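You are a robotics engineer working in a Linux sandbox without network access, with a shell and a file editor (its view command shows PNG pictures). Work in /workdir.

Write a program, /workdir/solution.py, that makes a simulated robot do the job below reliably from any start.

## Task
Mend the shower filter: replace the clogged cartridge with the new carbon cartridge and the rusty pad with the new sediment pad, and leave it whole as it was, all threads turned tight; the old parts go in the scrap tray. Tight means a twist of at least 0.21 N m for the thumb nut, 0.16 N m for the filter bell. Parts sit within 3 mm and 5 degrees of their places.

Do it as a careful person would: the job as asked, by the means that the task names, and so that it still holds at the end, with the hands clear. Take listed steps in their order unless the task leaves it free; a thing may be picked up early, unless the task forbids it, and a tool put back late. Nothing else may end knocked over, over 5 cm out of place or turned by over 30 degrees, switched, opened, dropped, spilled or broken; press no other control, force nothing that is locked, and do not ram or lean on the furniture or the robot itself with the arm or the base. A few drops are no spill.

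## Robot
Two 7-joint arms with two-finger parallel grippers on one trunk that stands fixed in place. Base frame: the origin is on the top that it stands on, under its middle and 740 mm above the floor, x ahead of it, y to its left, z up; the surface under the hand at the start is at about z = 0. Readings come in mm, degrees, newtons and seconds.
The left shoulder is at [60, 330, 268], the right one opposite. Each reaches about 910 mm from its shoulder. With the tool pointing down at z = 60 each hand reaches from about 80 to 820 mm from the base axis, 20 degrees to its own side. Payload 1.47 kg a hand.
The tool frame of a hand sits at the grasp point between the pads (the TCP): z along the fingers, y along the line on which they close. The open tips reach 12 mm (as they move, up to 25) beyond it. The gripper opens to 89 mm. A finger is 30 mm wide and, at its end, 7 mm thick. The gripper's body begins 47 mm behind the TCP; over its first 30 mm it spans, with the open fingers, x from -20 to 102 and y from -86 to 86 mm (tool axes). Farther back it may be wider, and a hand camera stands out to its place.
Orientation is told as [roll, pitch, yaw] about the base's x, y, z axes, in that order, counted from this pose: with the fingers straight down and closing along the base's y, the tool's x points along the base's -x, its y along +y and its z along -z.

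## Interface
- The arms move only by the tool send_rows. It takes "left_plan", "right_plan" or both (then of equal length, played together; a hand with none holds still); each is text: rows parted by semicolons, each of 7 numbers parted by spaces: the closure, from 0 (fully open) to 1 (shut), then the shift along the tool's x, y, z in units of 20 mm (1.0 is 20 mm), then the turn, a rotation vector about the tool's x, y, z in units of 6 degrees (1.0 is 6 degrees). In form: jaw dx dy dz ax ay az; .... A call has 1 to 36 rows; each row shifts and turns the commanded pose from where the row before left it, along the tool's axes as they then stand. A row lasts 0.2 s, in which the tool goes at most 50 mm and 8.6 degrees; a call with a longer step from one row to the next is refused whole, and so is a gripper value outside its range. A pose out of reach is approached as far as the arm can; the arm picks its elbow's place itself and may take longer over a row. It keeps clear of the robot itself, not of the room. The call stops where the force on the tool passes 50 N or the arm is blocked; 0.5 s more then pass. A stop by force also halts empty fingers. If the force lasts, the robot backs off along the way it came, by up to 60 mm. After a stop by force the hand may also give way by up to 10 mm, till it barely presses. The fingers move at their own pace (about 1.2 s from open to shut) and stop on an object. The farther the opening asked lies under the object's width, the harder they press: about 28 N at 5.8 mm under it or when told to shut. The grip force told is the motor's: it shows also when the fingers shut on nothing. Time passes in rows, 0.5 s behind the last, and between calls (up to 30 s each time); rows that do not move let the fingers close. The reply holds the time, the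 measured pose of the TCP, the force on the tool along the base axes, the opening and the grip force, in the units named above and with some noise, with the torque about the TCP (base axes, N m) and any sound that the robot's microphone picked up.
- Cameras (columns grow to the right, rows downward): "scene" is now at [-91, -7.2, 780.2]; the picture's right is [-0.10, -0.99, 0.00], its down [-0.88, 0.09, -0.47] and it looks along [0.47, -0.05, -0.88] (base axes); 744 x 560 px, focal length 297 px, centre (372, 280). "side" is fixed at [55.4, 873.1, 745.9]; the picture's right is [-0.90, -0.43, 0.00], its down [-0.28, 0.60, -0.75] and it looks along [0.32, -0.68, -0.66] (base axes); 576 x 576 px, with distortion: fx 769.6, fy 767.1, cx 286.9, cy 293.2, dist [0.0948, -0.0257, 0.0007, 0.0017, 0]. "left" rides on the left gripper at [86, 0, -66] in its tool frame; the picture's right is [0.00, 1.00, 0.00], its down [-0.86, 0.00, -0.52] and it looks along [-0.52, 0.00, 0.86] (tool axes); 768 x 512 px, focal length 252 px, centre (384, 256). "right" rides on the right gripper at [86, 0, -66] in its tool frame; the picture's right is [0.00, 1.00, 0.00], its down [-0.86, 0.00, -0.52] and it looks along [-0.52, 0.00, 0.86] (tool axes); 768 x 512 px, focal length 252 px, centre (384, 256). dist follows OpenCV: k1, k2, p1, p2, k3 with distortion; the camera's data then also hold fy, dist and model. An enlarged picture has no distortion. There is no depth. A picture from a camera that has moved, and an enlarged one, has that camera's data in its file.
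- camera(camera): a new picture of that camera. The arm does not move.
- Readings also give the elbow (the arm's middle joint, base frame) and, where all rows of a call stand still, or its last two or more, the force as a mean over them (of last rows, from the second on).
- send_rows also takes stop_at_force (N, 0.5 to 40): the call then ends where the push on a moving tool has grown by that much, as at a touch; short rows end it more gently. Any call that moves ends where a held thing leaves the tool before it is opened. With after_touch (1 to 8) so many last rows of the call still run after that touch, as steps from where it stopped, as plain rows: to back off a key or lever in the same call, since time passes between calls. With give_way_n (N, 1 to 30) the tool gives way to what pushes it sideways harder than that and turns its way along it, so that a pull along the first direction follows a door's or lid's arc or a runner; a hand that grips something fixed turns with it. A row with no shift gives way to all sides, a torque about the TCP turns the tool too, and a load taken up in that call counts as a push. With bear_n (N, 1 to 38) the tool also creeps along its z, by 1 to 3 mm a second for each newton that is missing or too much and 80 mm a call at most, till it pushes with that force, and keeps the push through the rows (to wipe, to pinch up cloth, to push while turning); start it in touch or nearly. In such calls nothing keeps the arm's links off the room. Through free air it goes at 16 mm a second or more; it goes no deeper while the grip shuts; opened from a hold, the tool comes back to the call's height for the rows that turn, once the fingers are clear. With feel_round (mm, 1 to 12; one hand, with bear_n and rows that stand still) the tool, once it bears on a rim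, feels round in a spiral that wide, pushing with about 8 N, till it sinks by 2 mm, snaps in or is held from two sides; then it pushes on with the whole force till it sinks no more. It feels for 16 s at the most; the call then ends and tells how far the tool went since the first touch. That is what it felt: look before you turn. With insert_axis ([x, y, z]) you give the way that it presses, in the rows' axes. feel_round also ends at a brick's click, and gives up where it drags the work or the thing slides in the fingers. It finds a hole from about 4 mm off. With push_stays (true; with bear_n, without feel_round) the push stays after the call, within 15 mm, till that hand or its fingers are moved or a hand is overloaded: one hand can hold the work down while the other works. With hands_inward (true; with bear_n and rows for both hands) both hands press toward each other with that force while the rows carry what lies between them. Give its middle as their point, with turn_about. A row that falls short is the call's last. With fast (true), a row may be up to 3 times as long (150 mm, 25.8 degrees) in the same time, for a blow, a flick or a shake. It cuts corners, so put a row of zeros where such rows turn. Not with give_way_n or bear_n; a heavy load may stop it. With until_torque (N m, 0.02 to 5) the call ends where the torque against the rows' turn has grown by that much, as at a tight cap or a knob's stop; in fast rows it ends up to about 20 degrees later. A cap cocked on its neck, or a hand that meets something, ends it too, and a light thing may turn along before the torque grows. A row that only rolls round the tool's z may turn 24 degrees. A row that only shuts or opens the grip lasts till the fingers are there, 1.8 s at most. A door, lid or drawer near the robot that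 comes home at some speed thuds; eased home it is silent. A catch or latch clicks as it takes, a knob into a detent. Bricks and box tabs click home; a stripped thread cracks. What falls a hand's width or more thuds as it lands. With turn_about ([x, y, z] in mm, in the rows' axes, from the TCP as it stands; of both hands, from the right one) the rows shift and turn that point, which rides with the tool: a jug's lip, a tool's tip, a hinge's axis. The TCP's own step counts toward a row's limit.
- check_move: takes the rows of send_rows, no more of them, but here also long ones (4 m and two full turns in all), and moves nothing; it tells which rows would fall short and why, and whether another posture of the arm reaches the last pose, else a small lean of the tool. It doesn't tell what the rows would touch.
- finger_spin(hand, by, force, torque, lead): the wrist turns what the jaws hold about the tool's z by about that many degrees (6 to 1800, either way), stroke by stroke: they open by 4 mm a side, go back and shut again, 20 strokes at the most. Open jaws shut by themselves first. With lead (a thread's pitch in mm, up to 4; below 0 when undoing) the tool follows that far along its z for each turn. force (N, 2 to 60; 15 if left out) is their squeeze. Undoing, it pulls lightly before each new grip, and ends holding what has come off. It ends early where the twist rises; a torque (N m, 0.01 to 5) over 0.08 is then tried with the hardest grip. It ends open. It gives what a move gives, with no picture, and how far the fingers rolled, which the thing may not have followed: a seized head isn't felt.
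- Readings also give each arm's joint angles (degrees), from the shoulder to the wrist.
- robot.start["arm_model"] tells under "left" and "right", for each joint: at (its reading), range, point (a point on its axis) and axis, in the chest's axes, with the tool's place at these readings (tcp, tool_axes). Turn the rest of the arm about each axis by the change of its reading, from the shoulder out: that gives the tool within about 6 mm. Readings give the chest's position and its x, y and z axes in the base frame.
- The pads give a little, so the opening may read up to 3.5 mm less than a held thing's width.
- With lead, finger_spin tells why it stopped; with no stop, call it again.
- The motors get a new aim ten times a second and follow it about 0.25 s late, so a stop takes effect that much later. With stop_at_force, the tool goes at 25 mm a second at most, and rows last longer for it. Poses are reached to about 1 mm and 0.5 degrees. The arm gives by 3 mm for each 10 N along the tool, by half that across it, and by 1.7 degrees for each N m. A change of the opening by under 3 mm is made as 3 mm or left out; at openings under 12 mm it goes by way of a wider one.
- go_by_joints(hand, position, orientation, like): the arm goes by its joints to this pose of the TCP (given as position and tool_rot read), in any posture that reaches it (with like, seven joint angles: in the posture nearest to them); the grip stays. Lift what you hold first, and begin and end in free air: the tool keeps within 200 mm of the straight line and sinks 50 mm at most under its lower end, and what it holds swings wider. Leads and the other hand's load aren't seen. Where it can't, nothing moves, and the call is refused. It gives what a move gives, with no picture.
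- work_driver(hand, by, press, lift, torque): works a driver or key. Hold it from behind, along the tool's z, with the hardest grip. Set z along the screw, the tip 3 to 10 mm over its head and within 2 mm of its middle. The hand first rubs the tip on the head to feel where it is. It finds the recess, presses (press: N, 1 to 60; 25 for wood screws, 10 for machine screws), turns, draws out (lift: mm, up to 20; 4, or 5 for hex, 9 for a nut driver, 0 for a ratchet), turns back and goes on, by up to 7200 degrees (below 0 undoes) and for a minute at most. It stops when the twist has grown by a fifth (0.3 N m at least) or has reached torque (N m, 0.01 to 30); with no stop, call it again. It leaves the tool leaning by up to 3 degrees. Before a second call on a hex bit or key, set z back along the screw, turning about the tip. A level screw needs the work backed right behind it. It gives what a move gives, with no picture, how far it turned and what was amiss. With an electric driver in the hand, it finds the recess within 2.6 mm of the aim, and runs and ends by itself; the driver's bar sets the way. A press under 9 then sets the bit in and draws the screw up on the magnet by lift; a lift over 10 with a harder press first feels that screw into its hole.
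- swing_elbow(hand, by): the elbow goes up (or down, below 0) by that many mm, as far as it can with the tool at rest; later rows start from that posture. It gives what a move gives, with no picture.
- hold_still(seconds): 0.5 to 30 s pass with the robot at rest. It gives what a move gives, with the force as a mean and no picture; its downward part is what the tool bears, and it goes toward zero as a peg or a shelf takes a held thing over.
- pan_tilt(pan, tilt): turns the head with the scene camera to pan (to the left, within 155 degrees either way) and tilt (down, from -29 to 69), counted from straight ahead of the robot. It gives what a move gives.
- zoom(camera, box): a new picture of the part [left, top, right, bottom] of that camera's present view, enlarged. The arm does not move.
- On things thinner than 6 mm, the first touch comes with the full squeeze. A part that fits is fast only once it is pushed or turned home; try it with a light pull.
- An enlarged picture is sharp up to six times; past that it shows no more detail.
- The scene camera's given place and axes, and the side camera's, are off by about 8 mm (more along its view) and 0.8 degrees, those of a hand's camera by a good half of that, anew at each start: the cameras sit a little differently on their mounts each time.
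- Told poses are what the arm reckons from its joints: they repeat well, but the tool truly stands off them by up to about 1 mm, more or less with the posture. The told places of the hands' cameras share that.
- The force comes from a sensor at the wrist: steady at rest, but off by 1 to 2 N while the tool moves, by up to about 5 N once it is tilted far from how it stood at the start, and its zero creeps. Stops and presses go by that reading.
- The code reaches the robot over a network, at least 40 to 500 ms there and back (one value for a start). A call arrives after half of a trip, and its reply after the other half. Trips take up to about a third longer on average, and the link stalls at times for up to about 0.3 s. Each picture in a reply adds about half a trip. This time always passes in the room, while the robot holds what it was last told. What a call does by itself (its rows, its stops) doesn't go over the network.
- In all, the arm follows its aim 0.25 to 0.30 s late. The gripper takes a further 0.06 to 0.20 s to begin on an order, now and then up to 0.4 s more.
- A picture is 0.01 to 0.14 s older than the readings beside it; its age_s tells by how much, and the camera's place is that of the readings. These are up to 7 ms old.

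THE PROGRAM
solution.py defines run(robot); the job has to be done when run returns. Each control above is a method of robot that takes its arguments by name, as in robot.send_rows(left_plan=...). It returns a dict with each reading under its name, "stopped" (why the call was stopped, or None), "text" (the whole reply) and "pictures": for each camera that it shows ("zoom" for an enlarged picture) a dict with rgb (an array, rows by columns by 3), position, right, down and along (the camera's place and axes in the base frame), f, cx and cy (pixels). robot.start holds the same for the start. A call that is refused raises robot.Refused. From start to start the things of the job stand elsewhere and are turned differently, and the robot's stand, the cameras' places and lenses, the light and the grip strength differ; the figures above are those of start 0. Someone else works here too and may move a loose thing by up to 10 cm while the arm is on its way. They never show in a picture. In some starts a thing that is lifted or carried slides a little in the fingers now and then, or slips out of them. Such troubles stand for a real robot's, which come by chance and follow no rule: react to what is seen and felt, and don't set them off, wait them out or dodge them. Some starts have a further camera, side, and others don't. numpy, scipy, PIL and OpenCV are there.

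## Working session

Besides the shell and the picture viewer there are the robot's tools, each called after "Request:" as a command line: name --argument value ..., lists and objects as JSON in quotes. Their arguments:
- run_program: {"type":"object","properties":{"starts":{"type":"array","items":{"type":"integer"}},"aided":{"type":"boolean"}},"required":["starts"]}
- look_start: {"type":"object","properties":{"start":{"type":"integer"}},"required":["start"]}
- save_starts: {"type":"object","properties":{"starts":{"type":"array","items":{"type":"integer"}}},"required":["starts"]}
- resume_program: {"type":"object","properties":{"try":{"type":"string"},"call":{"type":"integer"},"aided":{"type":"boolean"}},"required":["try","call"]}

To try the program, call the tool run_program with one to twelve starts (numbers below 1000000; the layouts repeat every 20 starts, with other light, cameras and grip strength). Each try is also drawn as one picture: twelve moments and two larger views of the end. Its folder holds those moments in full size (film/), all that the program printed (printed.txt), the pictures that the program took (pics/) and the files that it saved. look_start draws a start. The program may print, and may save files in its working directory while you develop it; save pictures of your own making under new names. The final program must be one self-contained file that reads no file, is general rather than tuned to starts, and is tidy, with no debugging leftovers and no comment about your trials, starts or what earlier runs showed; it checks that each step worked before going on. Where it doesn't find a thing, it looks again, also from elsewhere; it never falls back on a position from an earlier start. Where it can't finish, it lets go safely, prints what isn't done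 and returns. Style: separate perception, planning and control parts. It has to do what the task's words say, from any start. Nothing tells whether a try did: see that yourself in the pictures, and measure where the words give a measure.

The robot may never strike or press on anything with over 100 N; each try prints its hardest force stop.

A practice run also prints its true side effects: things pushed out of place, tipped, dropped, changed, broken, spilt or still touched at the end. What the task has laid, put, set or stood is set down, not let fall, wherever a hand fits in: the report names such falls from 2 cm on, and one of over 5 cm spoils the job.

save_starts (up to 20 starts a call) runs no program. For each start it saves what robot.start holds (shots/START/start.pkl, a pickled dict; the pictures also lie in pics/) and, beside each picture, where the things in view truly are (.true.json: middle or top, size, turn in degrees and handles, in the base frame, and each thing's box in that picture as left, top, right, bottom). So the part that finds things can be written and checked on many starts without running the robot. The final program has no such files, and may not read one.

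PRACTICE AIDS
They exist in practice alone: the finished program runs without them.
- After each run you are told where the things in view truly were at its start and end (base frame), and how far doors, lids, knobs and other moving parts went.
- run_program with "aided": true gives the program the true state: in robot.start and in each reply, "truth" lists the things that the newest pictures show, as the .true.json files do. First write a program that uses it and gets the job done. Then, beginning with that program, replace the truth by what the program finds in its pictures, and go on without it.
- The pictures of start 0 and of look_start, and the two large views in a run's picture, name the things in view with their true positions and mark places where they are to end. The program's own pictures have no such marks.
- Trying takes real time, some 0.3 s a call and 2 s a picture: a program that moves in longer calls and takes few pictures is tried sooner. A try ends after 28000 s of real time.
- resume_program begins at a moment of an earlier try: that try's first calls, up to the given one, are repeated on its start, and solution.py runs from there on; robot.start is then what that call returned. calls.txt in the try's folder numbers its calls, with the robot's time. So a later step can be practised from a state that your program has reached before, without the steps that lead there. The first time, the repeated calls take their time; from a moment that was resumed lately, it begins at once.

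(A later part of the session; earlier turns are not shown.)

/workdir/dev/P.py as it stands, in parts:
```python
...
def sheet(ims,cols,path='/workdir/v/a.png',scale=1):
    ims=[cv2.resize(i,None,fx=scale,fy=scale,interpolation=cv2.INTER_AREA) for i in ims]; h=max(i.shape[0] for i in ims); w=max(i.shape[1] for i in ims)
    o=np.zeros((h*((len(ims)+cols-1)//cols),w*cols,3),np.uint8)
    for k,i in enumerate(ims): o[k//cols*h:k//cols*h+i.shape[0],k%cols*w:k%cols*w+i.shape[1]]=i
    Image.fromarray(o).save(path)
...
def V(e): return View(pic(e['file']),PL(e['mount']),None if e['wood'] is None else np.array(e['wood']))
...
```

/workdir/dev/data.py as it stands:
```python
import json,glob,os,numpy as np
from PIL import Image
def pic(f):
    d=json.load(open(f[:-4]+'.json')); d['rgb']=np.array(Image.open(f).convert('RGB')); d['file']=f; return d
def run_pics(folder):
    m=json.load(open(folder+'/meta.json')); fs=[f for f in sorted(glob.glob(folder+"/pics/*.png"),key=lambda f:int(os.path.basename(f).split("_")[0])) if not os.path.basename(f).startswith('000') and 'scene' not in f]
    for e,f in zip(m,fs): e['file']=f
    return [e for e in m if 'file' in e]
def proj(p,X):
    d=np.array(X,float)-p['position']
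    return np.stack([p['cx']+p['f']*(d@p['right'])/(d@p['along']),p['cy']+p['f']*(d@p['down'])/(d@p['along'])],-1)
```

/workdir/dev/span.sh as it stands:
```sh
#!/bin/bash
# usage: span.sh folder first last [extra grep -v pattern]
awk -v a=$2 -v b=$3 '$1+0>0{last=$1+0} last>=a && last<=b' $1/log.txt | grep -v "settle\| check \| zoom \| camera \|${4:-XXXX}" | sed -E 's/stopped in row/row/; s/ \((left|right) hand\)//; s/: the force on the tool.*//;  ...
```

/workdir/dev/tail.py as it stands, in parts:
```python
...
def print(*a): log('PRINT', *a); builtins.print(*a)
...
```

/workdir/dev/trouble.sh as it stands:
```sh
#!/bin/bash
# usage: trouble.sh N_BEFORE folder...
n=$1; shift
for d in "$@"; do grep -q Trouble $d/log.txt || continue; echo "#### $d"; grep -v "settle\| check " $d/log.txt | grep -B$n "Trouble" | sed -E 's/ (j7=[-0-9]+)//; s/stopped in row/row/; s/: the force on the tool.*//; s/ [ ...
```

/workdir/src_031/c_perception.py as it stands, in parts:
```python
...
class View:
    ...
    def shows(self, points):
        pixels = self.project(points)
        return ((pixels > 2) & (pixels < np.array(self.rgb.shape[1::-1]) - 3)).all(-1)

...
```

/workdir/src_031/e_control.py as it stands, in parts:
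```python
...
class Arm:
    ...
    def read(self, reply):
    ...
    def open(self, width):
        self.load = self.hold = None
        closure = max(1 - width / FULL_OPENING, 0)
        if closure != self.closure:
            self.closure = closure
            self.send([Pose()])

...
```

```bash
cd /workdir && grep -n "Trouble\|====" runs/031_start164/log.txt | head -24; dev/trouble.sh 9 runs/031_start164 | head -70
```

```text
57:==== filter bell -> aside (call 58)
116:==== thumb nut -> aside (call 120)
202:==== rusty pad -> in the scrap tray (call 209)
228:==== mineral ring -> aside (call 235)
245:PRINT Trouble: the mineral ring left the fingers.
277:==== mineral ring -> aside (call 273)
306:==== clogged cartridge -> in the scrap tray (call 303)
336:==== new carbon cartridge -> on the filter (call 333)
387:PRINT Trouble: the new carbon cartridge catches on its way down.
414:==== new carbon cartridge -> on the filter (call 396)
415:PRINT Trouble: the left arm cannot reach a place on the filter.
423:PRINT Trouble: something is under the new carbon cartridge.
444:==== new carbon cartridge -> on the filter (call 415)
445:PRINT Trouble: the left arm cannot reach a place on the filter.
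454:PRINT Trouble: something is under the new carbon cartridge.
474:==== new carbon cartridge -> on the filter (call 434)
475:PRINT Trouble: the left arm cannot reach a place on the filter.
482:PRINT Trouble: something is under the new carbon cartridge.
#### runs/031_start164
235 deliver/release/rise/move t=337.1 l p=[199.7,-175.6,178.2] r=[0.5,-0.3,94.8] F=[0.3,-0.3,-0.5] Tz=-0.01 w=66.9/0  
==== mineral ring -> aside (call 235)
238 fetch/travel/move t=339.0 l p=[142.9,-23.9,176.6] r=[-0.5,0.4,89.9] F=[0.4,-0.1,-0.4] Tz=-0.01 w=66.9/0  
239 fetch/travel/feel_to t=340.4 l p=[142.6,-24.3,158.7] r=[0.1,-0.4,89.9] F=[0.5,-0.2,-0.1] Tz=-0.01 w=66.9/0  
243 zoom fetch/look_at/measure/zoom
   PART mineral ring ok sup 0.91 foot [146.0,-21.5,88.0] freez 87.7 freetilt 0.4 tilt 0.0 col [-0.69,0.11,-0.25] err [0.0,-1.5,-0.0] Ttilt 0 Tyaw -72.0
249 fetch/feel_to t=349.9 l p=[145.9,-21.1,113.6] r=[-0.4,0.1,91.1] F=[0.3,0.0,-0.5] Tz=-0.01 w=66.9/0  
253 fetch/grip t=354.5 l p=[146.0,-21.2,112.7] r=[0.1,0.1,91.1] F=[0.3,0.4,0.2] Tz=0.0 w=50.2/28  
254 fetch/rise/feel_to t=356.2 l p=[146.4,-20.8,141.8] r=[0.1,0.1,91.1] F=[0.3,0.3,-0.4] Tz=-0.01 w=38.8/0 STOP row 7 (left hand): the held thing left the tool; the comma
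PRINT Trouble: the mineral ring left the fingers.
--
373 deliver/fit/move t=504.0 l p=[145.5,-22.6,104.5] r=[0.3,-0.1,70.1] F=[4.4,4.0,-2.0] Tz=-0.01 w=48.6/24  
374 deliver/fit/lower/feel_to t=505.5 l p=[145.6,-23.0,97.0] r=[0.0,0.3,69.8] F=[3.2,3.1,0.0] Tz=0.0 w=48.6/24 STOP row 2 (left hand)
375 zoom deliver/fit/lower/look_at_load/zoom
   PART new carbon cartridge ok sup 0.84 foot [146.2,-22.7,52.8] freez 52.8 freetilt 0.1 tilt 0.3 col [-0.43,0.66,-1.42] err [0.2,-1.6,-0.2] Ttilt 0 Tyaw -68.0
376 deliver/fit/move t=506.9 l p=[145.2,-22.9,101.4] r=[0.0,0.1,69.9] F=[2.9,3.6,-2.1] Tz=-0.01 w=48.6/24  
379 deliver/fit/lower/feel_to t=510.1 l p=[145.7,-23.1,97.6] r=[0.0,0.2,69.9] F=[2.5,3.0,0.4] Tz=0.0 w=48.6/24  
380 deliver/fit/lower/feel_to t=511.4 l p=[145.5,-23.2,95.7] r=[0.0,0.1,69.8] F=[1.9,2.7,-1.4] Tz=-0.01 w=48.6/25 STOP row 3 (left hand)
381 zoom deliver/fit/lower/look_at_load/zoom
   PART new carbon cartridge ok sup 0.87 foot [145.9,-22.7,51.7] freez 51.6 freetilt 0.3 tilt 0.1 col [-0.41,0.63,-1.26] err [-0.1,-0.6,-0.3] Ttilt 0 Tyaw -68.0
PRINT Trouble: the new carbon cartridge catches on its way down.
--
   TOPPLED mineral ring NONE sup 0.52 mid [393.6,47.0,25.7] axis [0.78,-0.5,0.38] err [-25.4,-3.0,17.7] Ttilt 0 Tyaw -54.0
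394 zoom recover/survey/search_part/measure/zoom
   PART mineral ring NONE sup 0.39 foot [476.9,249.2,7.7] freez 7.7 freetilt 12.6 tilt 12.6 col [-0.34,0.09,-0.2] err [56.3,199.9,7.5] Ttilt 0 Tyaw -54.0
   TOPPLED mineral ring NONE sup 0.57 mid [450.5,249.7,23.1] axis [0.72,0.25,0.64] err [31.5,199.7,15.1] Ttilt 0 Tyaw -54.0
395 zoom recover/survey/search_part/measure/zoom
   PART mineral ring ok sup 0.78 foot [144.4,-21.5,76.3] freez 82.0 freetilt 9.4 tilt 0.0 col [-0.09,0.15,-0.13] err [-274.6,-71.5,76.3] Ttilt 0 Tyaw -54.0
396 zoom recover/survey/search_part/measure/zoom
   PART clogged cartridge ok sup 0.95 foot [196.4,-247.3,6.4] freez 6.8 freetilt 0.6 tilt 0.0 col [0.01,-0.07,-0.17] err [-1.6,-1.3,2.4] Ttilt 0 Tyaw -51.0
==== new carbon cartridge -> on the filter (call 396)
PRINT Trouble: the left arm cannot reach a place on the filter.
398 recover/swap_arms/deliver/carry/travel/move t=531.8 l p=[400.3,59.4,198.8] r=[0.1,-0.2,90.2] F=[0.1,0.0,-1.0] Tz=0.0 w=47.5/28  
400 zoom er/swap_arms/deliver/carry/look_at_load/zoom
   PART new carbon cartridge ok sup 0.91 foot [400.0,58.7,151.3] freez 151.3 freetilt 0.2 tilt 0.2 col [-0.44,0.66,-1.31] err [0.0,-0.2,-0.7] Ttilt 0 Tyaw -53.0
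401 ver/swap_arms/deliver/set_down/lower/feel_to t=540.2 l p=[400.6,62.2,61.9] r=[0.1,0.2,90.2] F=[0.3,-0.3,0.3] Tz=-0.01 w=47.5/26 STOP row 30 (left hand)
402 zoom rms/deliver/set_down/lower/look_at_load/zoom
   PART new carbon cartridge ok sup 0.91 foot [400.8,61.3,15.1] freez 15.1 freetilt 0.1 tilt 0.1 col [-0.4,0.63,-1.34] err [0.7,0.4,-0.9] Ttilt 0 Tyaw -53.0
PRINT Trouble: something is under the new carbon cartridge.
--
412 zoom recover/survey/search_part/measure/zoom
   PART thumb nut ok sup 1.00 foot [326.7,-261.5,2.1] freez 1.6 freetilt 0.7 tilt 0.0 col [-0.1,0.15,-0.06] err [-2.3,-1.5,2.1] Ttilt 0 Tyaw -37.0
413 zoom recover/survey/search_part/measure/zoom
   PART rusty pad ok sup 0.99 foot [197.4,-177.3,4.6] freez 4.2 freetilt 0.6 tilt 0.0 col [0.24,-0.3,-0.15] err [-1.6,-2.3,0.6] Ttilt 0 Tyaw -55.0
414 zoom recover/survey/search_part/measure/zoom
   PART mineral ring ok sup 0.81 foot [142.9,-19.6,76.4] freez 76.4 freetilt 7.5 tilt 7.5 col [-0.1,0.16,0.04] err [-275.4,-70.3,76.3] Ttilt 0 Tyaw -54.0
415 zoom recover/survey/search_part/measure/zoom
   PART clogged cartridge ok sup 0.93 foot [196.2,-247.3,6.5] freez 6.8 freetilt 0.6 tilt 0.0 col [0.01,-0.07,-0.17] err [-1.8,-1.3,2.5] Ttilt 0 Tyaw -51.0
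==== new carbon cartridge -> on the filter (call 415)
PRINT Trouble: the left arm cannot reach a place on the filter.
417 recover/swap_arms/deliver/carry/travel/move t=559.5 l p=[399.9,60.8,197.6] r=[-0.1,-0.2,90.1] F=[0.6,-0.3,-0.8] Tz=0.0 w=47.5/27  
420 zoom er/swap_arms/deliver/carry/look_at_load/zoom
   PART new carbon cartridge ok sup 0.91 foot [399.7,59.9,151.4] freez 151.5 freetilt 0.2 tilt 0.2 col [-0.45,0.65,-1.24] err [0.7,-0.1,-0.6] Ttilt 0 Tyaw -53.0
421 ver/swap_arms/deliver/set_down/lower/feel_to t=569.0 l p=[400.3,60.4,62.0] r=[-0.1,0.0,90.5] F=[0.4,-0.7,0.3] Tz=0.0 w=47.5/27 STOP row 30 (left hand)
422 zoom rms/deliver/set_down/lower/look_at_load/zoom
   PART new carbon cartridge ok sup 0.93 foot [400.5,60.2,15.0] freez 15.0 freetilt 0.1 tilt 0.2 col [-0.41,0.63,-1.18] err [1.5,0.1,-1.0] Ttilt 0 Tyaw -53.0
PRINT Trouble: something is under the new carbon cartridge.
--
431 zoom recover/survey/search_part/measure/zoom
   PART thumb nut ok sup 1.00 foot [326.9,-261.7,1.7] freez 1.4 freetilt 0.8 tilt 0.0 col [-0.1,0.15,-0.05] err [-2.1,-1.7,1.7] Ttilt 0 Tyaw -37.0
432 zoom recover/survey/search_part/measure/zoom
   PART rusty pad ok sup 0.99 foot [197.5,-177.3,4.6] freez 4.1 freetilt 0.7 tilt 0.0 col [0.24,-0.3,-0.16] err [-1.5,-2.3,0.6] Ttilt 0 Tyaw -55.0
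433 zoom recover/survey/search_part/measure/zoom
   PART mineral ring ok sup 0.82 foot [142.8,-19.4,76.1] freez 76.1 freetilt 7.8 tilt 7.8 col [-0.1,0.15,-0.03] err [-274.4,-70.2,76.0] Ttilt 0 Tyaw -54.0
434 zoom recover/survey/search_part/measure/zoom
   PART clogged cartridge ok sup 0.95 foot [196.2,-247.2,6.3] freez 6.7 freetilt 0.6 tilt 0.0 col [0.01,-0.07,-0.1] err [-1.8,-1.2,2.3] Ttilt 0 Tyaw -51.0
==== new carbon cartridge -> on the filter (call 434)
PRINT Trouble: the left arm cannot reach a place on the filter.
436 recover/swap_arms/deliver/carry/travel/move t=587.3 l p=[399.8,60.1,197.6] r=[0.1,-0.1,90.6] F=[0.3,-0.5,-0.6] Tz=0.0 w=47.5/27  
```

```bash
cd /workdir && dev/span.sh runs/031_start164 333 396 | cut -c1-160
```

```text
333 deliver/release/rise/move l p=[198.1,-246.2,176.6] r=[0.0,-0.1,95.1] F=[0.4,0.0,-0.2] Tz=-0.01 j7=6 w=67.3/0  
==== new carbon cartridge -> on the filter (call 333)
336 travel/move l p=[198.0,-246.5,184.4] r=[-0.1,-0.1,95.1] F=[0.4,0.0,-0.5] Tz=-0.01 j7=5 w=67.3/0  
337 travel/move l p=[254.5,220.6,183.1] r=[5.7,13.0,29.5] F=[0.3,-0.1,-0.6] Tz=0.0 j7=-135 w=67.3/0  
338 travel/feel_to l p=[256.3,220.3,93.8] r=[5.8,12.8,29.6] F=[0.4,-0.1,-0.3] Tz=0.0 j7=-136 w=67.3/0  
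   PART new carbon cartridge ok sup 0.96 foot [245.6,225.3,5.6] err [0.5,-1.2,-0.0] Ttilt 14 Tyaw -108.0
347 feel_to l p=[255.2,226.9,48.8] r=[5.4,12.0,29.1] F=[0.4,-0.2,-0.4] Tz=0.0 j7=-138 w=67.3/0  
351 grip l p=[255.5,227.0,47.8] r=[5.7,12.4,29.6] F=[0.5,-0.4,0.1] Tz=-0.01 j7=-138 w=48.6/24  
352 rise/move l p=[254.3,227.1,205.0] r=[5.5,12.5,29.4] F=[0.5,-0.4,-1.0] Tz=-0.01 j7=-136 w=48.6/24  
354 deliver/carry/travel/move l p=[158.2,15.2,203.8] r=[-0.1,-0.2,70.0] F=[0.5,0.1,-0.7] Tz=0.0 j7=-66 w=48.6/24  
355 deliver/carry/travel/feel_to l p=[157.6,16.5,198.2] r=[0.4,-0.1,70.0] F=[0.6,-0.1,-0.9] Tz=-0.01 j7=-67 w=48.6/24  
   HEAD ok sup 0.81 p [146.2,-22.6,0.1] top [146.0,-22.3,128.1] yaw 107.7 tilt 0.14 err [0.1,-2.4,0.1] Ttilt 0 Tyaw -72.0
   PART new carbon cartridge ok sup 0.91 foot [158.0,16.8,154.4] err [-0.1,-1.0,-0.6] Ttilt 0 Tyaw -67.0
361 deliver/fit/move l p=[146.2,-23.1,199.0] r=[0.4,-0.1,70.1] F=[1.0,0.0,-0.6] Tz=0.01 j7=-62 w=48.6/24  
362 deliver/fit/move l p=[144.6,-21.9,179.8] r=[-0.2,0.2,70.0] F=[0.5,0.1,-0.9] Tz=0.0 j7=-62 w=48.6/24  
366 deliver/fit/lower/feel_to l p=[145.7,-21.9,101.6] r=[-0.2,0.4,70.1] F=[0.7,0.6,-0.8] Tz=-0.01 j7=-62 w=48.6/24 STOP row 17
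   PART new carbon cartridge ok sup 0.88 foot [146.3,-21.9,57.7] err [0.2,-0.7,-0.3] Ttilt 0 Tyaw -68.0
368 deliver/fit/move l p=[146.3,-22.4,105.5] r=[0.5,0.0,70.1] F=[1.9,2.2,-1.6] Tz=-0.01 j7=-61 w=48.6/24  
371 deliver/fit/lower/feel_to l p=[146.1,-22.7,99.6] r=[0.4,0.1,69.9] F=[1.0,2.5,-1.5] Tz=0.0 j7=-61 w=48.6/24 STOP row 3
   PART new carbon cartridge ok sup 0.87 foot [146.3,-22.1,55.6] err [0.4,-1.1,-0.4] Ttilt 0 Tyaw -68.0
373 deliver/fit/move l p=[145.5,-22.6,104.5] r=[0.3,-0.1,70.1] F=[4.4,4.0,-2.0] Tz=-0.01 j7=-61 w=48.6/24  
374 deliver/fit/lower/feel_to l p=[145.6,-23.0,97.0] r=[0.0,0.3,69.8] F=[3.2,3.1,0.0] Tz=0.0 j7=-61 w=48.6/24 STOP row 2
   PART new carbon cartridge ok sup 0.84 foot [146.2,-22.7,52.8] err [0.2,-1.6,-0.2] Ttilt 0 Tyaw -68.0
376 deliver/fit/move l p=[145.2,-22.9,101.4] r=[0.0,0.1,69.9] F=[2.9,3.6,-2.1] Tz=-0.01 j7=-61 w=48.6/24  
379 deliver/fit/lower/feel_to l p=[145.7,-23.1,97.6] r=[0.0,0.2,69.9] F=[2.5,3.0,0.4] Tz=0.0 j7=-61 w=48.6/24  
380 deliver/fit/lower/feel_to l p=[145.5,-23.2,95.7] r=[0.0,0.1,69.8] F=[1.9,2.7,-1.4] Tz=-0.01 j7=-60 w=48.6/25 STOP row 3
   PART new carbon cartridge ok sup 0.87 foot [145.9,-22.7,51.7] err [-0.1,-0.6,-0.3] Ttilt 0 Tyaw -68.0
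PRINT Trouble: the new carbon cartridge catches on its way down.
382 recover/get_clear/rise/feel_to l p=[145.3,-23.7,198.6] r=[0.1,0.0,69.7] F=[0.6,-0.2,-0.9] Tz=-0.01 j7=-61 w=48.6/24  
384 recover/survey/visit/travel/move l p=[220.6,0.2,399.9] r=[-0.1,0.4,0.0] F=[0.6,-0.4,-0.9] Tz=0.0 j7=-128 w=47.9/27  
386 recover/survey/look l p=[219.9,-0.2,399.7] r=[-0.1,-0.1,0.1] F=[0.4,-0.1,-0.8] Tz=0.0 j7=-128 w=47.9/27  
   FINDHEAD ok sup 0.76 p [145.1,-23.5,-0.3] yaw 107.9 err [-0.9,-2.5,-0.3] Ttilt 0 Tyaw -72.0
   TRAY ok sup 1.00 p [199.5,-210.6,-0.0] yaw 87.6 err [-1.5,-3.6,-0.0] Ttilt 0 Tyaw -92.0
   PART new sediment pad ok sup 0.99 foot [173.1,143.6,7.9] err [-0.9,-3.4,-0.1] Ttilt 0 Tyaw -97.0
   PART filter bell ok sup 0.76 foot [238.9,49.5,-0.1] err [-1.1,-2.5,-0.6] Ttilt 0 Tyaw -162.0
   PART thumb nut ok sup 1.00 foot [327.1,-261.6,1.8] err [-1.9,-1.6,1.8] Ttilt 0 Tyaw -37.0
   PART rusty pad ok sup 0.99 foot [197.7,-177.2,4.7] err [-1.3,-2.2,0.7] Ttilt 0 Tyaw -55.0
   PART mineral ring NONE sup 0.27 foot [408.2,43.6,-1.5] err [-10.5,-5.9,-1.5] Ttilt 0 Tyaw -54.0
   TOPPLED mineral ring NONE sup 0.52 mid [393.6,47.0,25.7] axis [0.78,-0.5,0.38] err [-25.4,-3.0,17.7] Ttilt 0 Tyaw -54.0
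   PART mineral ring NONE sup 0.39 foot [476.9,249.2,7.7] err [56.3,199.9,7.5] Ttilt 0 Tyaw -54.0
   TOPPLED mineral ring NONE sup 0.57 mid [450.5,249.7,23.1] axis [0.72,0.25,0.64] err [31.5,199.7,15.1] Ttilt 0 Tyaw -54.0
   PART mineral ring ok sup 0.78 foot [144.4,-21.5,76.3] err [-274.6,-71.5,76.3] Ttilt 0 Tyaw -54.0
   PART clogged cartridge ok sup 0.95 foot [196.4,-247.3,6.4] err [-1.6,-1.3,2.4] Ttilt 0 Tyaw -51.0
==== new carbon cartridge -> on the filter (call 396)
PRINT Trouble: the left arm cannot reach a place on the filter.
```

```bash
cd /workdir && for d in runs/014_* runs/018_* runs/024_* runs/026_* runs/031_*; do [ -f $d/log.txt ] || continue; grep -B1 "left the fingers" $d/log.txt | grep -v "^--" | paste - - | sed -E 's/ r=\[.*PRINT Trouble: the//; s/ t=[0-9.]+//; s/ left the fingers.//' | while read l; do echo "${d:5} $l $(tail -1 $d/printed.txt | cut -c1-20)"; done; done; ls -d runs/014_* runs/018_* runs/024_* runs/026_* runs/031_* | wc -l
```

```text
018_start126 96 set_down/lower/feel_to l p=[140.8,189.2,204.9] filter bell Not done: the filter
018_start129 303 recover/survey/visit/travel/move l p=[219.6,0.7,399.8] clogged cartridge Not done: the filter
018_start130 261 fetch/feel_to l p=[165.1,-15.7,141.6] clogged cartridge The filter is mended
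024_start135 360 deliver/carry/travel/move l p=[235.0,40.9,187.2] new sediment pad The filter is mended
026_start142 498 fetch/rise/move l p=[280.5,58.7,289.2] filter bell Not done: the filter
026_start149 338 fetch/rise/move l p=[328.2,70.8,178.1] mineral ring Not done: the filter
026_start149 531 fetch/rise/move l p=[251.2,-259.9,290.6] filter bell Not done: the filter
031_start160 389 deliver/carry/travel/move l p=[256.7,50.6,179.9] thumb nut Not done: the filter
031_start164 254 fetch/rise/feel_to l p=[146.4,-20.8,141.8] mineral ring Not done: the filter
031_start167 292 deliver/set_down/lower/feel_to l p=[388.9,-39.8,70.2] mineral ring The filter is mended
57
```

```bash
cd /workdir && dev/span.sh runs/031_start160 410 433 | grep "nut" | cut -c1-160; python - <<'E'
exec(open('dev/P.py').read())
es=[e for e in run_pics('runs/031_start160') if e['n']>396 and 'thumb nut' in e['truth']]
out=[]
for e in es:
    v=V(e); T=e['truth']['thumb nut']
    if 'zoom' in e['tag'] and v.shows(np.array(T['centre'])) and any(c.get('part')=='thumb nut' for c in e.get('calls',[])): out.append((e['n'],v))
print([n for n,_ in out])
sheet([v.rgb.astype(np.uint8) for _,v in out[:6]],3,scale=0.55)
E
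```

```text
   PART thumb nut NONE sup 0.15 foot [58.4,-0.2,4.5] err [-173.9,-90.0,-2.7] Ttilt 90 Tyaw -102.0
   PART thumb nut NONE sup 0.39 foot [-41.6,30.5,2.3] err [-271.5,-61.9,-5.0] Ttilt 90 Tyaw -102.0
   PART thumb nut NONE sup 0.47 foot [229.0,90.1,3.6] err [-3.5,-1.0,-3.6] Ttilt 90 Tyaw -102.0
   PART thumb nut NONE sup 0.37 foot [-1.9,28.7,2.5] err [-234.2,-61.6,-4.7] Ttilt 90 Tyaw -102.0
   PART thumb nut NONE sup 0.33 foot [223.8,38.3,127.4] err [-8.7,-54.3,120.1] Ttilt 90 Tyaw -102.0
   PART thumb nut NONE sup 0.43 foot [220.0,41.2,117.4] err [-9.4,-50.5,110.2] Ttilt 90 Tyaw -102.0
   PART thumb nut NONE sup 0.48 foot [231.5,91.3,9.4] err [-1.4,0.4,2.1] Ttilt 90 Tyaw -102.0
   PART thumb nut NONE sup 0.41 foot [-30.0,328.6,6.1] err [-261.5,236.3,-1.0] Ttilt 90 Tyaw -102.0
   PART thumb nut NONE sup 0.18 foot [-51.2,382.2,5.8] err [-282.2,291.1,-1.2] Ttilt 90 Tyaw -102.0
   PART thumb nut NONE sup 0.50 foot [247.4,-7.3,3.5] err [14.3,-98.3,-3.8] Ttilt 90 Tyaw -102.0
   PART thumb nut ok sup 0.61 foot [226.9,23.1,0.4] err [-4.1,-67.9,-6.6] Ttilt 90 Tyaw -102.0
==== thumb nut -> on the filter (call 433)
PRINT Trouble: the left arm cannot bring the thumb nut on the filter.
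[404, 405, 407, 408, 418, 422, 432, 433, 490, 492, 493, 494, 495, 496, 504, 505, 506, 507, 508, 520, 521, 527, 542, 544, 545, 546, 547, 548, 562, 566, 576, 590, 592, 593, 595, 596, 604, 620, 622, 623, 625, 626, 636, 650, 651, 652, 654, 655, 656, 666, 667, 670, 686, 688, 690, 691, 692, 703, 704, 705, 706, 707, 717, 723]
```

View /workdir/v/a.png

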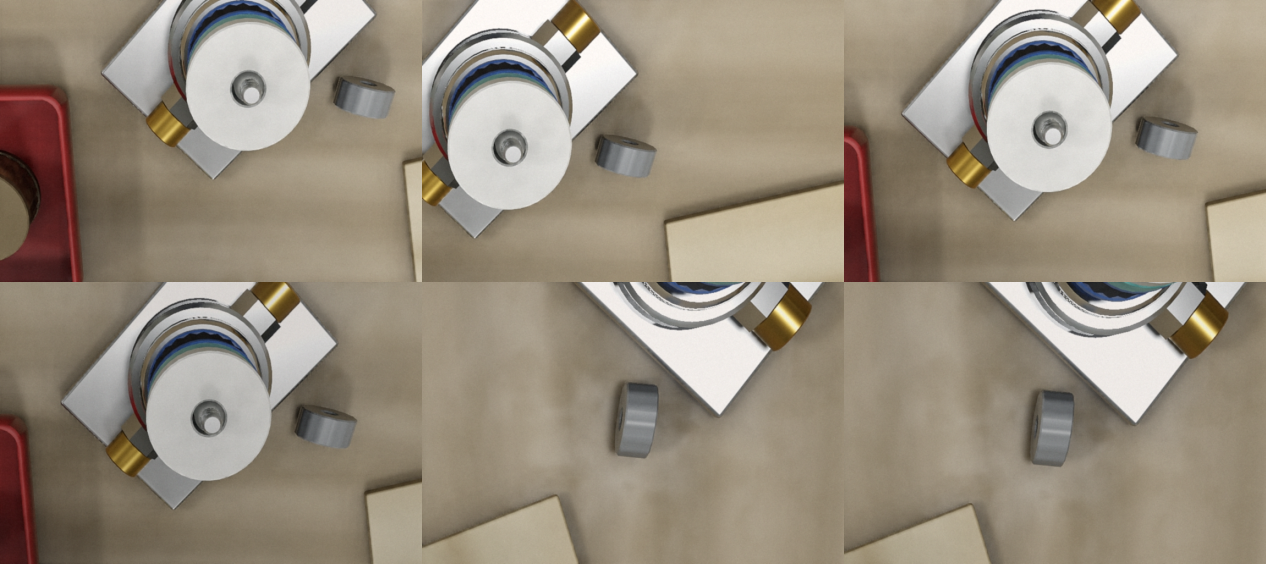

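```bash
cd /workdir; dev/trouble.sh 12 runs/031_start162 | head -14 | cut -c1-200
```

```text
#### runs/031_start162
302 deliver/carry/travel/move t=463.6 l p=[232.9,-195.9,197.8] r=[-0.3,-0.2,95.0] F=[-0.4,-0.1,-0.3] Tz=-0.01 w=49.7/26  
303 zoom deliver/carry/look_at_goal/zoom
   TRAY ok sup 0.81 p [231.3,-168.7,-0.0] yaw 90.0 err [-0.7,-0.7,-0.0] Ttilt 0 Tyaw -90.0
305 deliver/carry/travel/move t=465.3 l p=[231.2,-204.3,198.6] r=[-0.2,-0.2,95.5] F=[-0.6,0.1,-0.8] Tz=-0.02 w=49.7/26  
309 zoom deliver/carry/look_at_goal/zoom
   TRAY ok sup 0.66 p [233.0,-161.2,-0.0] yaw 90.0 err [1.0,6.8,-0.0] Ttilt 0 Tyaw -90.0
311 deliver/carry/travel/move t=470.6 l p=[233.3,-195.4,198.0] r=[-0.3,-0.2,95.0] F=[-0.5,-0.3,-0.6] Tz=0.0 w=49.7/26  
313 zoom deliver/carry/look_at_goal/zoom
   TRAY ok sup 0.79 p [231.0,-168.7,-0.0] yaw 90.0 err [-1.0,-0.7,-0.0] Ttilt 0 Tyaw -90.0
315 deliver/carry/travel/move t=473.6 l p=[231.0,-203.8,198.6] r=[-0.2,-0.2,95.1] F=[-0.6,-0.1,-0.4] Tz=-0.01 w=49.7/26  
316 zoom deliver/carry/look_at_goal/zoom
   TRAY ok sup 0.74 p [231.3,-161.0,-0.0] yaw 89.9 err [-0.7,7.0,-0.0] Ttilt 0 Tyaw -90.0
PRINT Trouble: the clogged cartridge or its place keeps shifting.
```

```bash
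cd /workdir && dev/trouble.sh 16 runs/031_start163 | cut -c1-175;  dev/trouble.sh 8 runs/031_start168 | cut -c1-175; grep -n "HEAD ok\|====" runs/031_start169/log.txt | sed -E 's/sup.*Tyaw/Tyaw/' | tr '\n' ' ' | cut -c1-1500
```

```text
#### runs/031_start163
400 deliver/fit/move t=653.5 l p=[214.7,73.4,161.9] r=[-0.1,-0.3,99.8] F=[0.3,0.6,-0.4] Tz=0.0 w=48.0/24  
402 deliver/fit/lower/feel_to t=657.4 l p=[215.2,72.7,137.0] r=[-0.1,-0.4,99.8] F=[-0.4,0.7,-0.1] Tz=0.0 w=48.0/23 STOP row 6 (left hand)
403 zoom deliver/fit/lower/look_at_load/zoom
   PART new sediment pad ok sup 0.88 foot [215.0,72.3,111.8] freez 111.6 freetilt 0.4 tilt 0.2 col [-0.08,0.11,-0.27] err [1.0,0.3,-0.2] Ttilt 0 Tyaw -78.0
404 deliver/fit/move t=659.5 l p=[216.4,72.8,142.3] r=[-0.1,-0.3,99.8] F=[0.3,0.6,-0.5] Tz=0.0 w=48.0/23  
407 deliver/fit/lower/feel_to t=663.8 l p=[214.9,73.2,136.7] r=[-0.1,-0.3,99.8] F=[-0.2,0.1,-0.3] Tz=0.0 w=48.0/24 STOP row 2 (left hand)
408 zoom deliver/fit/lower/look_at_load/zoom
   PART new sediment pad ok sup 0.89 foot [214.8,72.6,111.5] freez 111.3 freetilt 0.4 tilt 0.2 col [-0.08,0.12,-0.35] err [0.8,0.6,-0.5] Ttilt 0 Tyaw -78.0
409 deliver/fit/move t=665.9 l p=[216.1,73.4,142.1] r=[0.4,-0.3,99.8] F=[0.6,0.9,-0.1] Tz=0.0 w=48.0/24  
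413 deliver/fit/lower/feel_to t=671.6 l p=[215.0,72.9,136.5] r=[0.1,-0.4,99.8] F=[0.0,0.1,0.4] Tz=0.0 w=48.0/24 STOP row 2 (left hand)
414 zoom deliver/fit/lower/look_at_load/zoom
   PART new sediment pad ok sup 0.87 foot [214.8,72.2,111.6] freez 111.5 freetilt 0.4 tilt 0.1 col [-0.08,0.11,-0.24] err [0.8,0.2,-0.4] Ttilt 0 Tyaw -78.0
415 deliver/fit/move t=673.6 l p=[215.6,72.4,142.1] r=[0.1,-0.4,99.8] F=[0.4,0.0,-0.2] Tz=-0.01 w=48.0/24  
419 deliver/fit/lower/feel_to t=679.1 l p=[215.5,73.3,137.3] r=[0.1,-0.4,99.8] F=[-0.1,0.2,0.1] Tz=0.0 w=48.0/24 STOP row 2 (left hand)
420 zoom deliver/fit/lower/look_at_load/zoom
   PART new sediment pad ok sup 0.89 foot [215.3,72.6,112.4] freez 112.2 freetilt 0.3 tilt 0.1 col [-0.08,0.11,-0.35] err [0.3,0.6,-0.6] Ttilt 0 Tyaw -78.0
PRINT Trouble: the new sediment pad catches on its way down.
#### runs/031_start168
==== thumb nut -> on the filter (call 396)
399 fetch/open t=602.1 l p=[180.7,-45.6,178.2] r=[0.3,-0.3,115.1] F=[0.4,-1.2,-1.0] Tz=0.0 w=45.9/0  
400 fetch/travel/move t=604.7 l p=[201.1,110.5,177.0] r=[-0.1,-0.1,-174.8] F=[0.6,-1.3,-0.9] Tz=0.01 w=45.9/0  
401 fetch/travel/feel_to t=609.7 l p=[200.3,109.5,72.3] r=[0.2,0.3,-175.0] F=[0.5,-1.1,-0.7] Tz=0.01 w=45.9/0  
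405 zoom fetch/look_at/measure/zoom
   PART thumb nut ok sup 1.00 foot [200.5,109.9,-0.2] freez -0.2 freetilt 0.1 tilt 0.0 col [-0.09,0.14,-0.37] err [0.5,-0.1,-0.2] Ttilt 0 Tyaw 63.0
411 fetch/feel_to t=620.9 l p=[200.8,110.3,28.6] r=[-0.3,-0.2,-175.0] F=[0.3,-0.8,-0.7] Tz=0.01 w=45.9/0  
414 fetch/grip t=624.8 l p=[200.5,109.8,27.4] r=[0.2,-0.2,-175.0] F=[0.3,-1.0,-0.7] Tz=0.01 w=18.0/0  
PRINT Trouble: the fingers missed the thumb nut.
12:   FINDHEAD ok Tyaw -101.0 0.2s 52:   FINDHEAD ok Tyaw -101.0 0.1s 59:==== filter bell -> aside (call 60) 116:==== thumb nut -> aside (call 120) 207:==== rusty pad -> in the scrap tray (call 214) 237:==== mineral ring -> aside (call 244) 265:==== clogged cartridge -> in the scrap tray (call 273) 295:==== new carbon cartridge -> on the filter (call 303) 388:   HEAD ok Tyaw -98.0 403:==== mineral ring -> on the filter (call 411) 422:   HEAD ok Tyaw -98.0 438:==== new sediment pad -> on the filter (call 446) 452:   HEAD ok Tyaw -98.0 466:==== thumb nut -> on the filter (call 474) 486:   HEAD ok Tyaw -98.0 571:==== filter bell -> on the filter (call 581) 589:   HEAD ok Tyaw -126.0 648:   FINDHEAD ok Tyaw -152.0 0.2s 
```

```bash
cd /workdir && dev/span.sh runs/031_start169 530 578 | cut -c1-130 | sed 's/deliver\/fit\///; s/ver\/fit\///' | tail -32; echo; dev/span.sh runs/031_start169 615 645 | cut -c1-130 | sed 's/deliver\/fit\///' | tail -22; dev/span.sh runs/031_start169 303 400 | grep -v "PART\|TOPP" | cut -c1-110 | head -12
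```

```text
543 screw_on/grip l p=[230.5,128.0,150.1] r=[-0.1,-0.1,-90.4] F=[-0.2,-0.8,0.5] Tz=-0.02 j7=160 w=28.8/28  
544 screw_on/roll l p=[230.6,128.1,149.6] r=[0.2,0.1,127.3] F=[-0.3,0.4,0.2] Tz=0.02 j7=38 w=28.2/26  
545 screw_on/roll l p=[230.9,128.1,149.4] r=[0.0,0.3,44.5] F=[0.6,1.6,-1.7] Tz=-0.02 j7=-36 w=28.2/26  
546 screw_on/open l p=[230.6,127.8,150.4] r=[0.0,0.3,44.5] F=[0.4,-0.8,0.3] Tz=-0.02 j7=-36 w=46.1/0  
547 screw_on/roll_to/roll l p=[230.2,127.5,150.0] r=[0.1,0.1,-90.2] F=[0.3,-0.7,0.2] Tz=-0.01 j7=161 w=46.1/0  
549 screw_on/grip l p=[230.4,127.9,149.0] r=[0.0,0.0,-91.0] F=[-2.5,-1.2,1.0] Tz=0.0 j7=160 w=27.5/26  
550 screw_on/roll l p=[231.5,128.3,148.3] r=[0.2,0.2,127.0] F=[1.4,-2.5,-2.9] Tz=0.01 j7=38 w=27.5/25  
551 screw_on/roll l p=[230.6,128.1,148.1] r=[0.1,0.1,43.8] F=[0.1,-1.8,-3.2] Tz=0.02 j7=-36 w=27.5/25  
552 screw_on/open l p=[231.0,128.2,149.3] r=[-0.3,0.4,43.8] F=[0.3,-1.0,0.2] Tz=-0.01 j7=-37 w=46.1/0  
553 screw_on/roll_to/roll l p=[231.2,128.2,149.0] r=[0.0,0.0,-89.8] F=[0.3,-1.0,0.4] Tz=-0.02 j7=161 w=46.1/0  
557 screw_on/grip l p=[230.5,128.4,147.9] r=[-0.1,0.0,-90.2] F=[-2.4,-1.0,0.7] Tz=-0.02 j7=160 w=28.2/25  
558 screw_on/roll l p=[230.3,128.0,147.1] r=[-0.1,0.1,127.7] F=[0.6,-1.8,-1.7] Tz=-0.03 j7=39 w=27.5/26  
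559 screw_on/roll l p=[230.6,127.7,147.1] r=[0.0,0.4,44.8] F=[-0.1,-2.3,-2.2] Tz=0.0 j7=-36 w=27.5/25  
560 screw_on/open l p=[230.5,127.7,147.9] r=[-0.3,0.0,44.8] F=[0.6,-1.0,0.7] Tz=0.01 j7=-35 w=46.1/0  
561 screw_on/roll_to/roll l p=[230.8,127.8,147.6] r=[0.2,-0.1,-90.5] F=[0.2,-0.9,0.4] Tz=-0.01 j7=161 w=46.1/0  
562 screw_on/grip l p=[230.9,127.6,148.6] r=[0.2,-0.1,-90.7] F=[0.4,-1.3,0.6] Tz=0.0 j7=160 w=27.5/25  
563 screw_on/roll l p=[230.9,127.7,148.0] r=[0.3,0.1,152.4] F=[2.0,0.6,0.3] Tz=0.0 j7=60 w=28.8/27 STOP row 31: the to
564 screw_on/tighten/press_and_roll/roll l p=[231.0,127.7,148.0] r=[0.3,0.0,149.5] F=[-2.3,3.7,11.1] Tz=0.01 j7=57 w=28.8/
565 screw_on/tighten/press_and_roll/roll l p=[230.9,127.7,148.0] r=[0.5,0.2,146.6] F=[1.1,-0.9,6.6] Tz=0.1 j7=55 w=28.8/27
566 screw_on/tighten/press_and_roll/roll l p=[230.9,127.7,148.0] r=[0.4,0.3,143.7] F=[0.2,-0.5,9.0] Tz=0.11 j7=52 w=28.8/2
567 screw_on/tighten/press_and_roll/roll l p=[230.8,127.7,148.0] r=[0.4,0.5,140.9] F=[1.3,-1.4,6.8] Tz=0.06 j7=50 w=28.8/2
568 screw_on/tighten/press_and_roll/roll l p=[230.7,127.7,147.9] r=[0.4,0.5,137.9] F=[1.4,-0.5,6.4] Tz=0.13 j7=48 w=28.8/2
569 screw_on/tighten/press_and_roll/roll l p=[230.3,128.0,147.8] r=[0.3,0.4,134.4] F=[-0.9,0.6,7.4] Tz=0.06 j7=44 w=30.1/2
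570 screw_on/tighten/press_and_roll/roll l p=[230.3,128.1,147.8] r=[0.3,0.5,131.6] F=[-1.9,-2.0,7.6] Tz=0.05 j7=42 w=30.1/
571 screw_on/tighten/press_and_roll/roll l p=[230.4,128.2,147.5] r=[0.3,0.4,128.9] F=[-1.5,-1.6,7.0] Tz=0.09 j7=40 w=29.1/
572 screw_on/tighten/press_and_roll/roll l p=[230.4,128.2,147.5] r=[0.4,0.5,125.8] F=[-1.1,-0.8,7.5] Tz=0.15 j7=37 w=29.1/
573 screw_on/tighten/press_and_roll/roll l p=[230.4,128.2,147.5] r=[0.4,0.5,123.1] F=[0.2,0.1,9.1] Tz=0.3 j7=34 w=29.1/28 
574 screw_on/tighten/press_and_roll/roll l p=[230.4,128.3,147.5] r=[0.4,0.6,119.9] F=[0.5,-1.5,6.5] Tz=0.34 j7=32 w=29.1/2
575 screw_on/tighten/press_and_roll/roll l p=[230.5,128.3,147.4] r=[0.4,0.6,117.5] F=[-0.4,-0.2,9.4] Tz=0.42 j7=30 w=29.1/
576 screw_on/tighten/press_and_roll/roll l p=[230.5,128.2,147.3] r=[0.3,0.7,114.1] F=[0.3,0.0,8.9] Tz=0.42 j7=26 w=29.4/28
577 screw_on/tighten/press_and_roll/roll l p=[230.4,128.3,146.9] r=[0.2,0.6,111.4] F=[0.5,-0.6,8.6] Tz=0.38 j7=24 w=29.4/2
578 deliver/release/open l p=[230.4,128.3,146.9] r=[0.2,0.6,111.3] F=[0.2,-1.1,0.4] Tz=-0.01 j7=24 w=45.4/0  

616 lower/feel_to l p=[230.2,127.0,183.2] r=[0.0,0.2,-95.1] F=[-1.2,0.6,0.5] Tz=-0.01 j7=165 w=33.6/28 STOP row 7
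617 screw_on/roll l p=[232.1,127.9,181.2] r=[0.5,0.6,-5.4] F=[-2.4,0.8,2.8] Tz=0.03 j7=-74 w=33.6/28  
618 screw_on/pulls_free l p=[231.7,127.7,181.0] r=[0.3,0.4,-5.1] F=[-1.9,-1.1,-0.7] Tz=0.02 j7=-74 w=33.6/28 STOP row 
619 screw_on/open l p=[232.2,127.7,181.3] r=[0.3,0.4,-5.1] F=[0.1,-0.9,0.6] Tz=-0.01 j7=-74 w=50.9/0  
620 screw_on/roll_to/roll l p=[231.9,127.6,180.8] r=[-0.5,0.1,-94.6] F=[0.3,-0.8,0.2] Tz=-0.01 j7=162 w=50.9/0  
624 screw_on/grip l p=[230.2,128.1,182.0] r=[0.0,0.2,-94.8] F=[0.5,-0.9,0.5] Tz=0.01 j7=162 w=33.6/28  
625 screw_on/roll l p=[230.2,127.9,180.1] r=[0.1,-0.1,39.6] F=[-0.5,-0.6,3.4] Tz=0.02 j7=-33 w=33.6/28  
626 screw_on/open l p=[230.2,127.9,179.0] r=[0.1,-0.1,40.1] F=[0.2,-0.8,0.3] Tz=-0.01 j7=-33 w=50.9/0  
627 screw_on/roll_to/roll l p=[230.6,128.3,179.0] r=[0.1,0.2,-94.9] F=[0.4,-0.7,0.2] Tz=0.0 j7=163 w=50.9/0  
629 screw_on/grip l p=[230.0,128.4,180.2] r=[0.1,-0.2,-95.1] F=[-0.5,-0.6,0.6] Tz=0.02 j7=162 w=33.6/28  
630 screw_on/roll l p=[230.1,128.1,179.2] r=[0.0,-0.1,122.8] F=[1.6,-0.9,-1.4] Tz=0.0 j7=41 w=33.6/27  
631 screw_on/roll l p=[229.3,128.2,178.6] r=[0.2,0.1,39.4] F=[0.6,-0.8,-6.3] Tz=0.04 j7=-33 w=33.6/28  
632 screw_on/open l p=[229.5,128.3,177.5] r=[0.2,0.0,39.4] F=[0.3,-0.9,0.1] Tz=-0.01 j7=-33 w=50.9/0  
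633 screw_on/roll_to/roll l p=[229.8,128.1,180.2] r=[0.1,-0.1,-94.9] F=[0.3,-1.2,0.2] Tz=-0.02 j7=163 w=50.9/0  
635 screw_on/grip l p=[229.6,127.6,179.0] r=[-0.1,0.3,-95.2] F=[-2.3,-0.6,1.0] Tz=0.02 j7=162 w=33.6/28  
636 screw_on/roll l p=[230.1,128.6,178.0] r=[0.0,-0.4,122.8] F=[-0.1,2.1,0.6] Tz=0.02 j7=41 w=33.6/28  
637 screw_on/roll l p=[230.7,127.2,177.2] r=[0.0,-0.1,39.6] F=[1.3,-2.4,0.4] Tz=0.0 j7=-33 w=33.6/28  
638 screw_on/open l p=[230.2,127.9,178.8] r=[0.0,-0.1,39.6] F=[0.3,-1.1,0.5] Tz=0.0 j7=-33 w=50.9/0  
639 screw_on/roll_to/roll l p=[230.7,127.5,178.1] r=[0.0,0.4,-95.0] F=[0.4,-1.0,0.7] Tz=0.0 j7=162 w=50.9/0  
643 screw_on/grip l p=[230.1,128.5,177.5] r=[-0.1,0.2,-95.4] F=[2.4,-0.9,0.4] Tz=0.03 j7=162 w=33.6/28  
644 screw_on/roll l p=[228.8,128.8,176.4] r=[-0.2,-0.2,122.4] F=[0.1,-0.5,0.2] Tz=0.04 j7=41 w=33.6/28 STOP row 36: th
645 ver/fit/screw_on/tighten/press_and_roll/roll l p=[228.8,128.7,176.3] r=[-0.1,-0.3,119.8] F=[-3.2,2.6,12.6] Tz=0.18 j7=38 w=33.
303 deliver/release/rise/move l p=[296.4,-43.8,177.5] r=[-0.2,-0.1,80.4] F=[0.4,-0.5,0.4] Tz=-0.01 j7=-8 w=66.
==== new carbon cartridge -> on the filter (call 303)
343 travel/move l p=[296.7,-43.2,182.1] r=[-0.1,-0.3,80.4] F=[0.2,-0.4,0.0] Tz=-0.01 j7=-8 w=66.6/0  
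344 travel/move l p=[254.3,329.9,181.2] r=[0.3,-9.9,150.1] F=[-0.1,-0.2,0.3] Tz=-0.01 j7=22 w=66.6/0  
345 travel/feel_to l p=[255.8,329.1,98.0] r=[0.1,-10.2,149.9] F=[0.5,-0.3,0.2] Tz=0.0 j7=23 w=66.6/0  
390 feel_to l p=[257.0,327.9,51.0] r=[-0.3,-9.9,150.6] F=[0.1,-0.6,0.3] Tz=-0.01 j7=30 w=66.6/0  
392 grip l p=[257.0,328.8,51.0] r=[-0.3,-10.0,150.0] F=[0.4,-0.1,0.6] Tz=-0.01 j7=29 w=49.6/28  
393 rise/move l p=[257.0,329.3,203.6] r=[-0.3,-9.9,150.0] F=[0.2,-0.2,-0.5] Tz=-0.01 j7=30 w=49.6/28  
395 deliver/carry/travel/move l p=[217.5,165.1,203.1] r=[-0.2,-10.0,110.0] F=[-0.1,-0.1,-0.2] Tz=-0.01 j7=23 w
   HEAD ok sup 0.89 p [231.4,128.0,0.2] top [231.2,128.0,128.2] yaw 82.5 tilt 0.08 err [1.3,1.0,0.2] Ttilt 0 T
```

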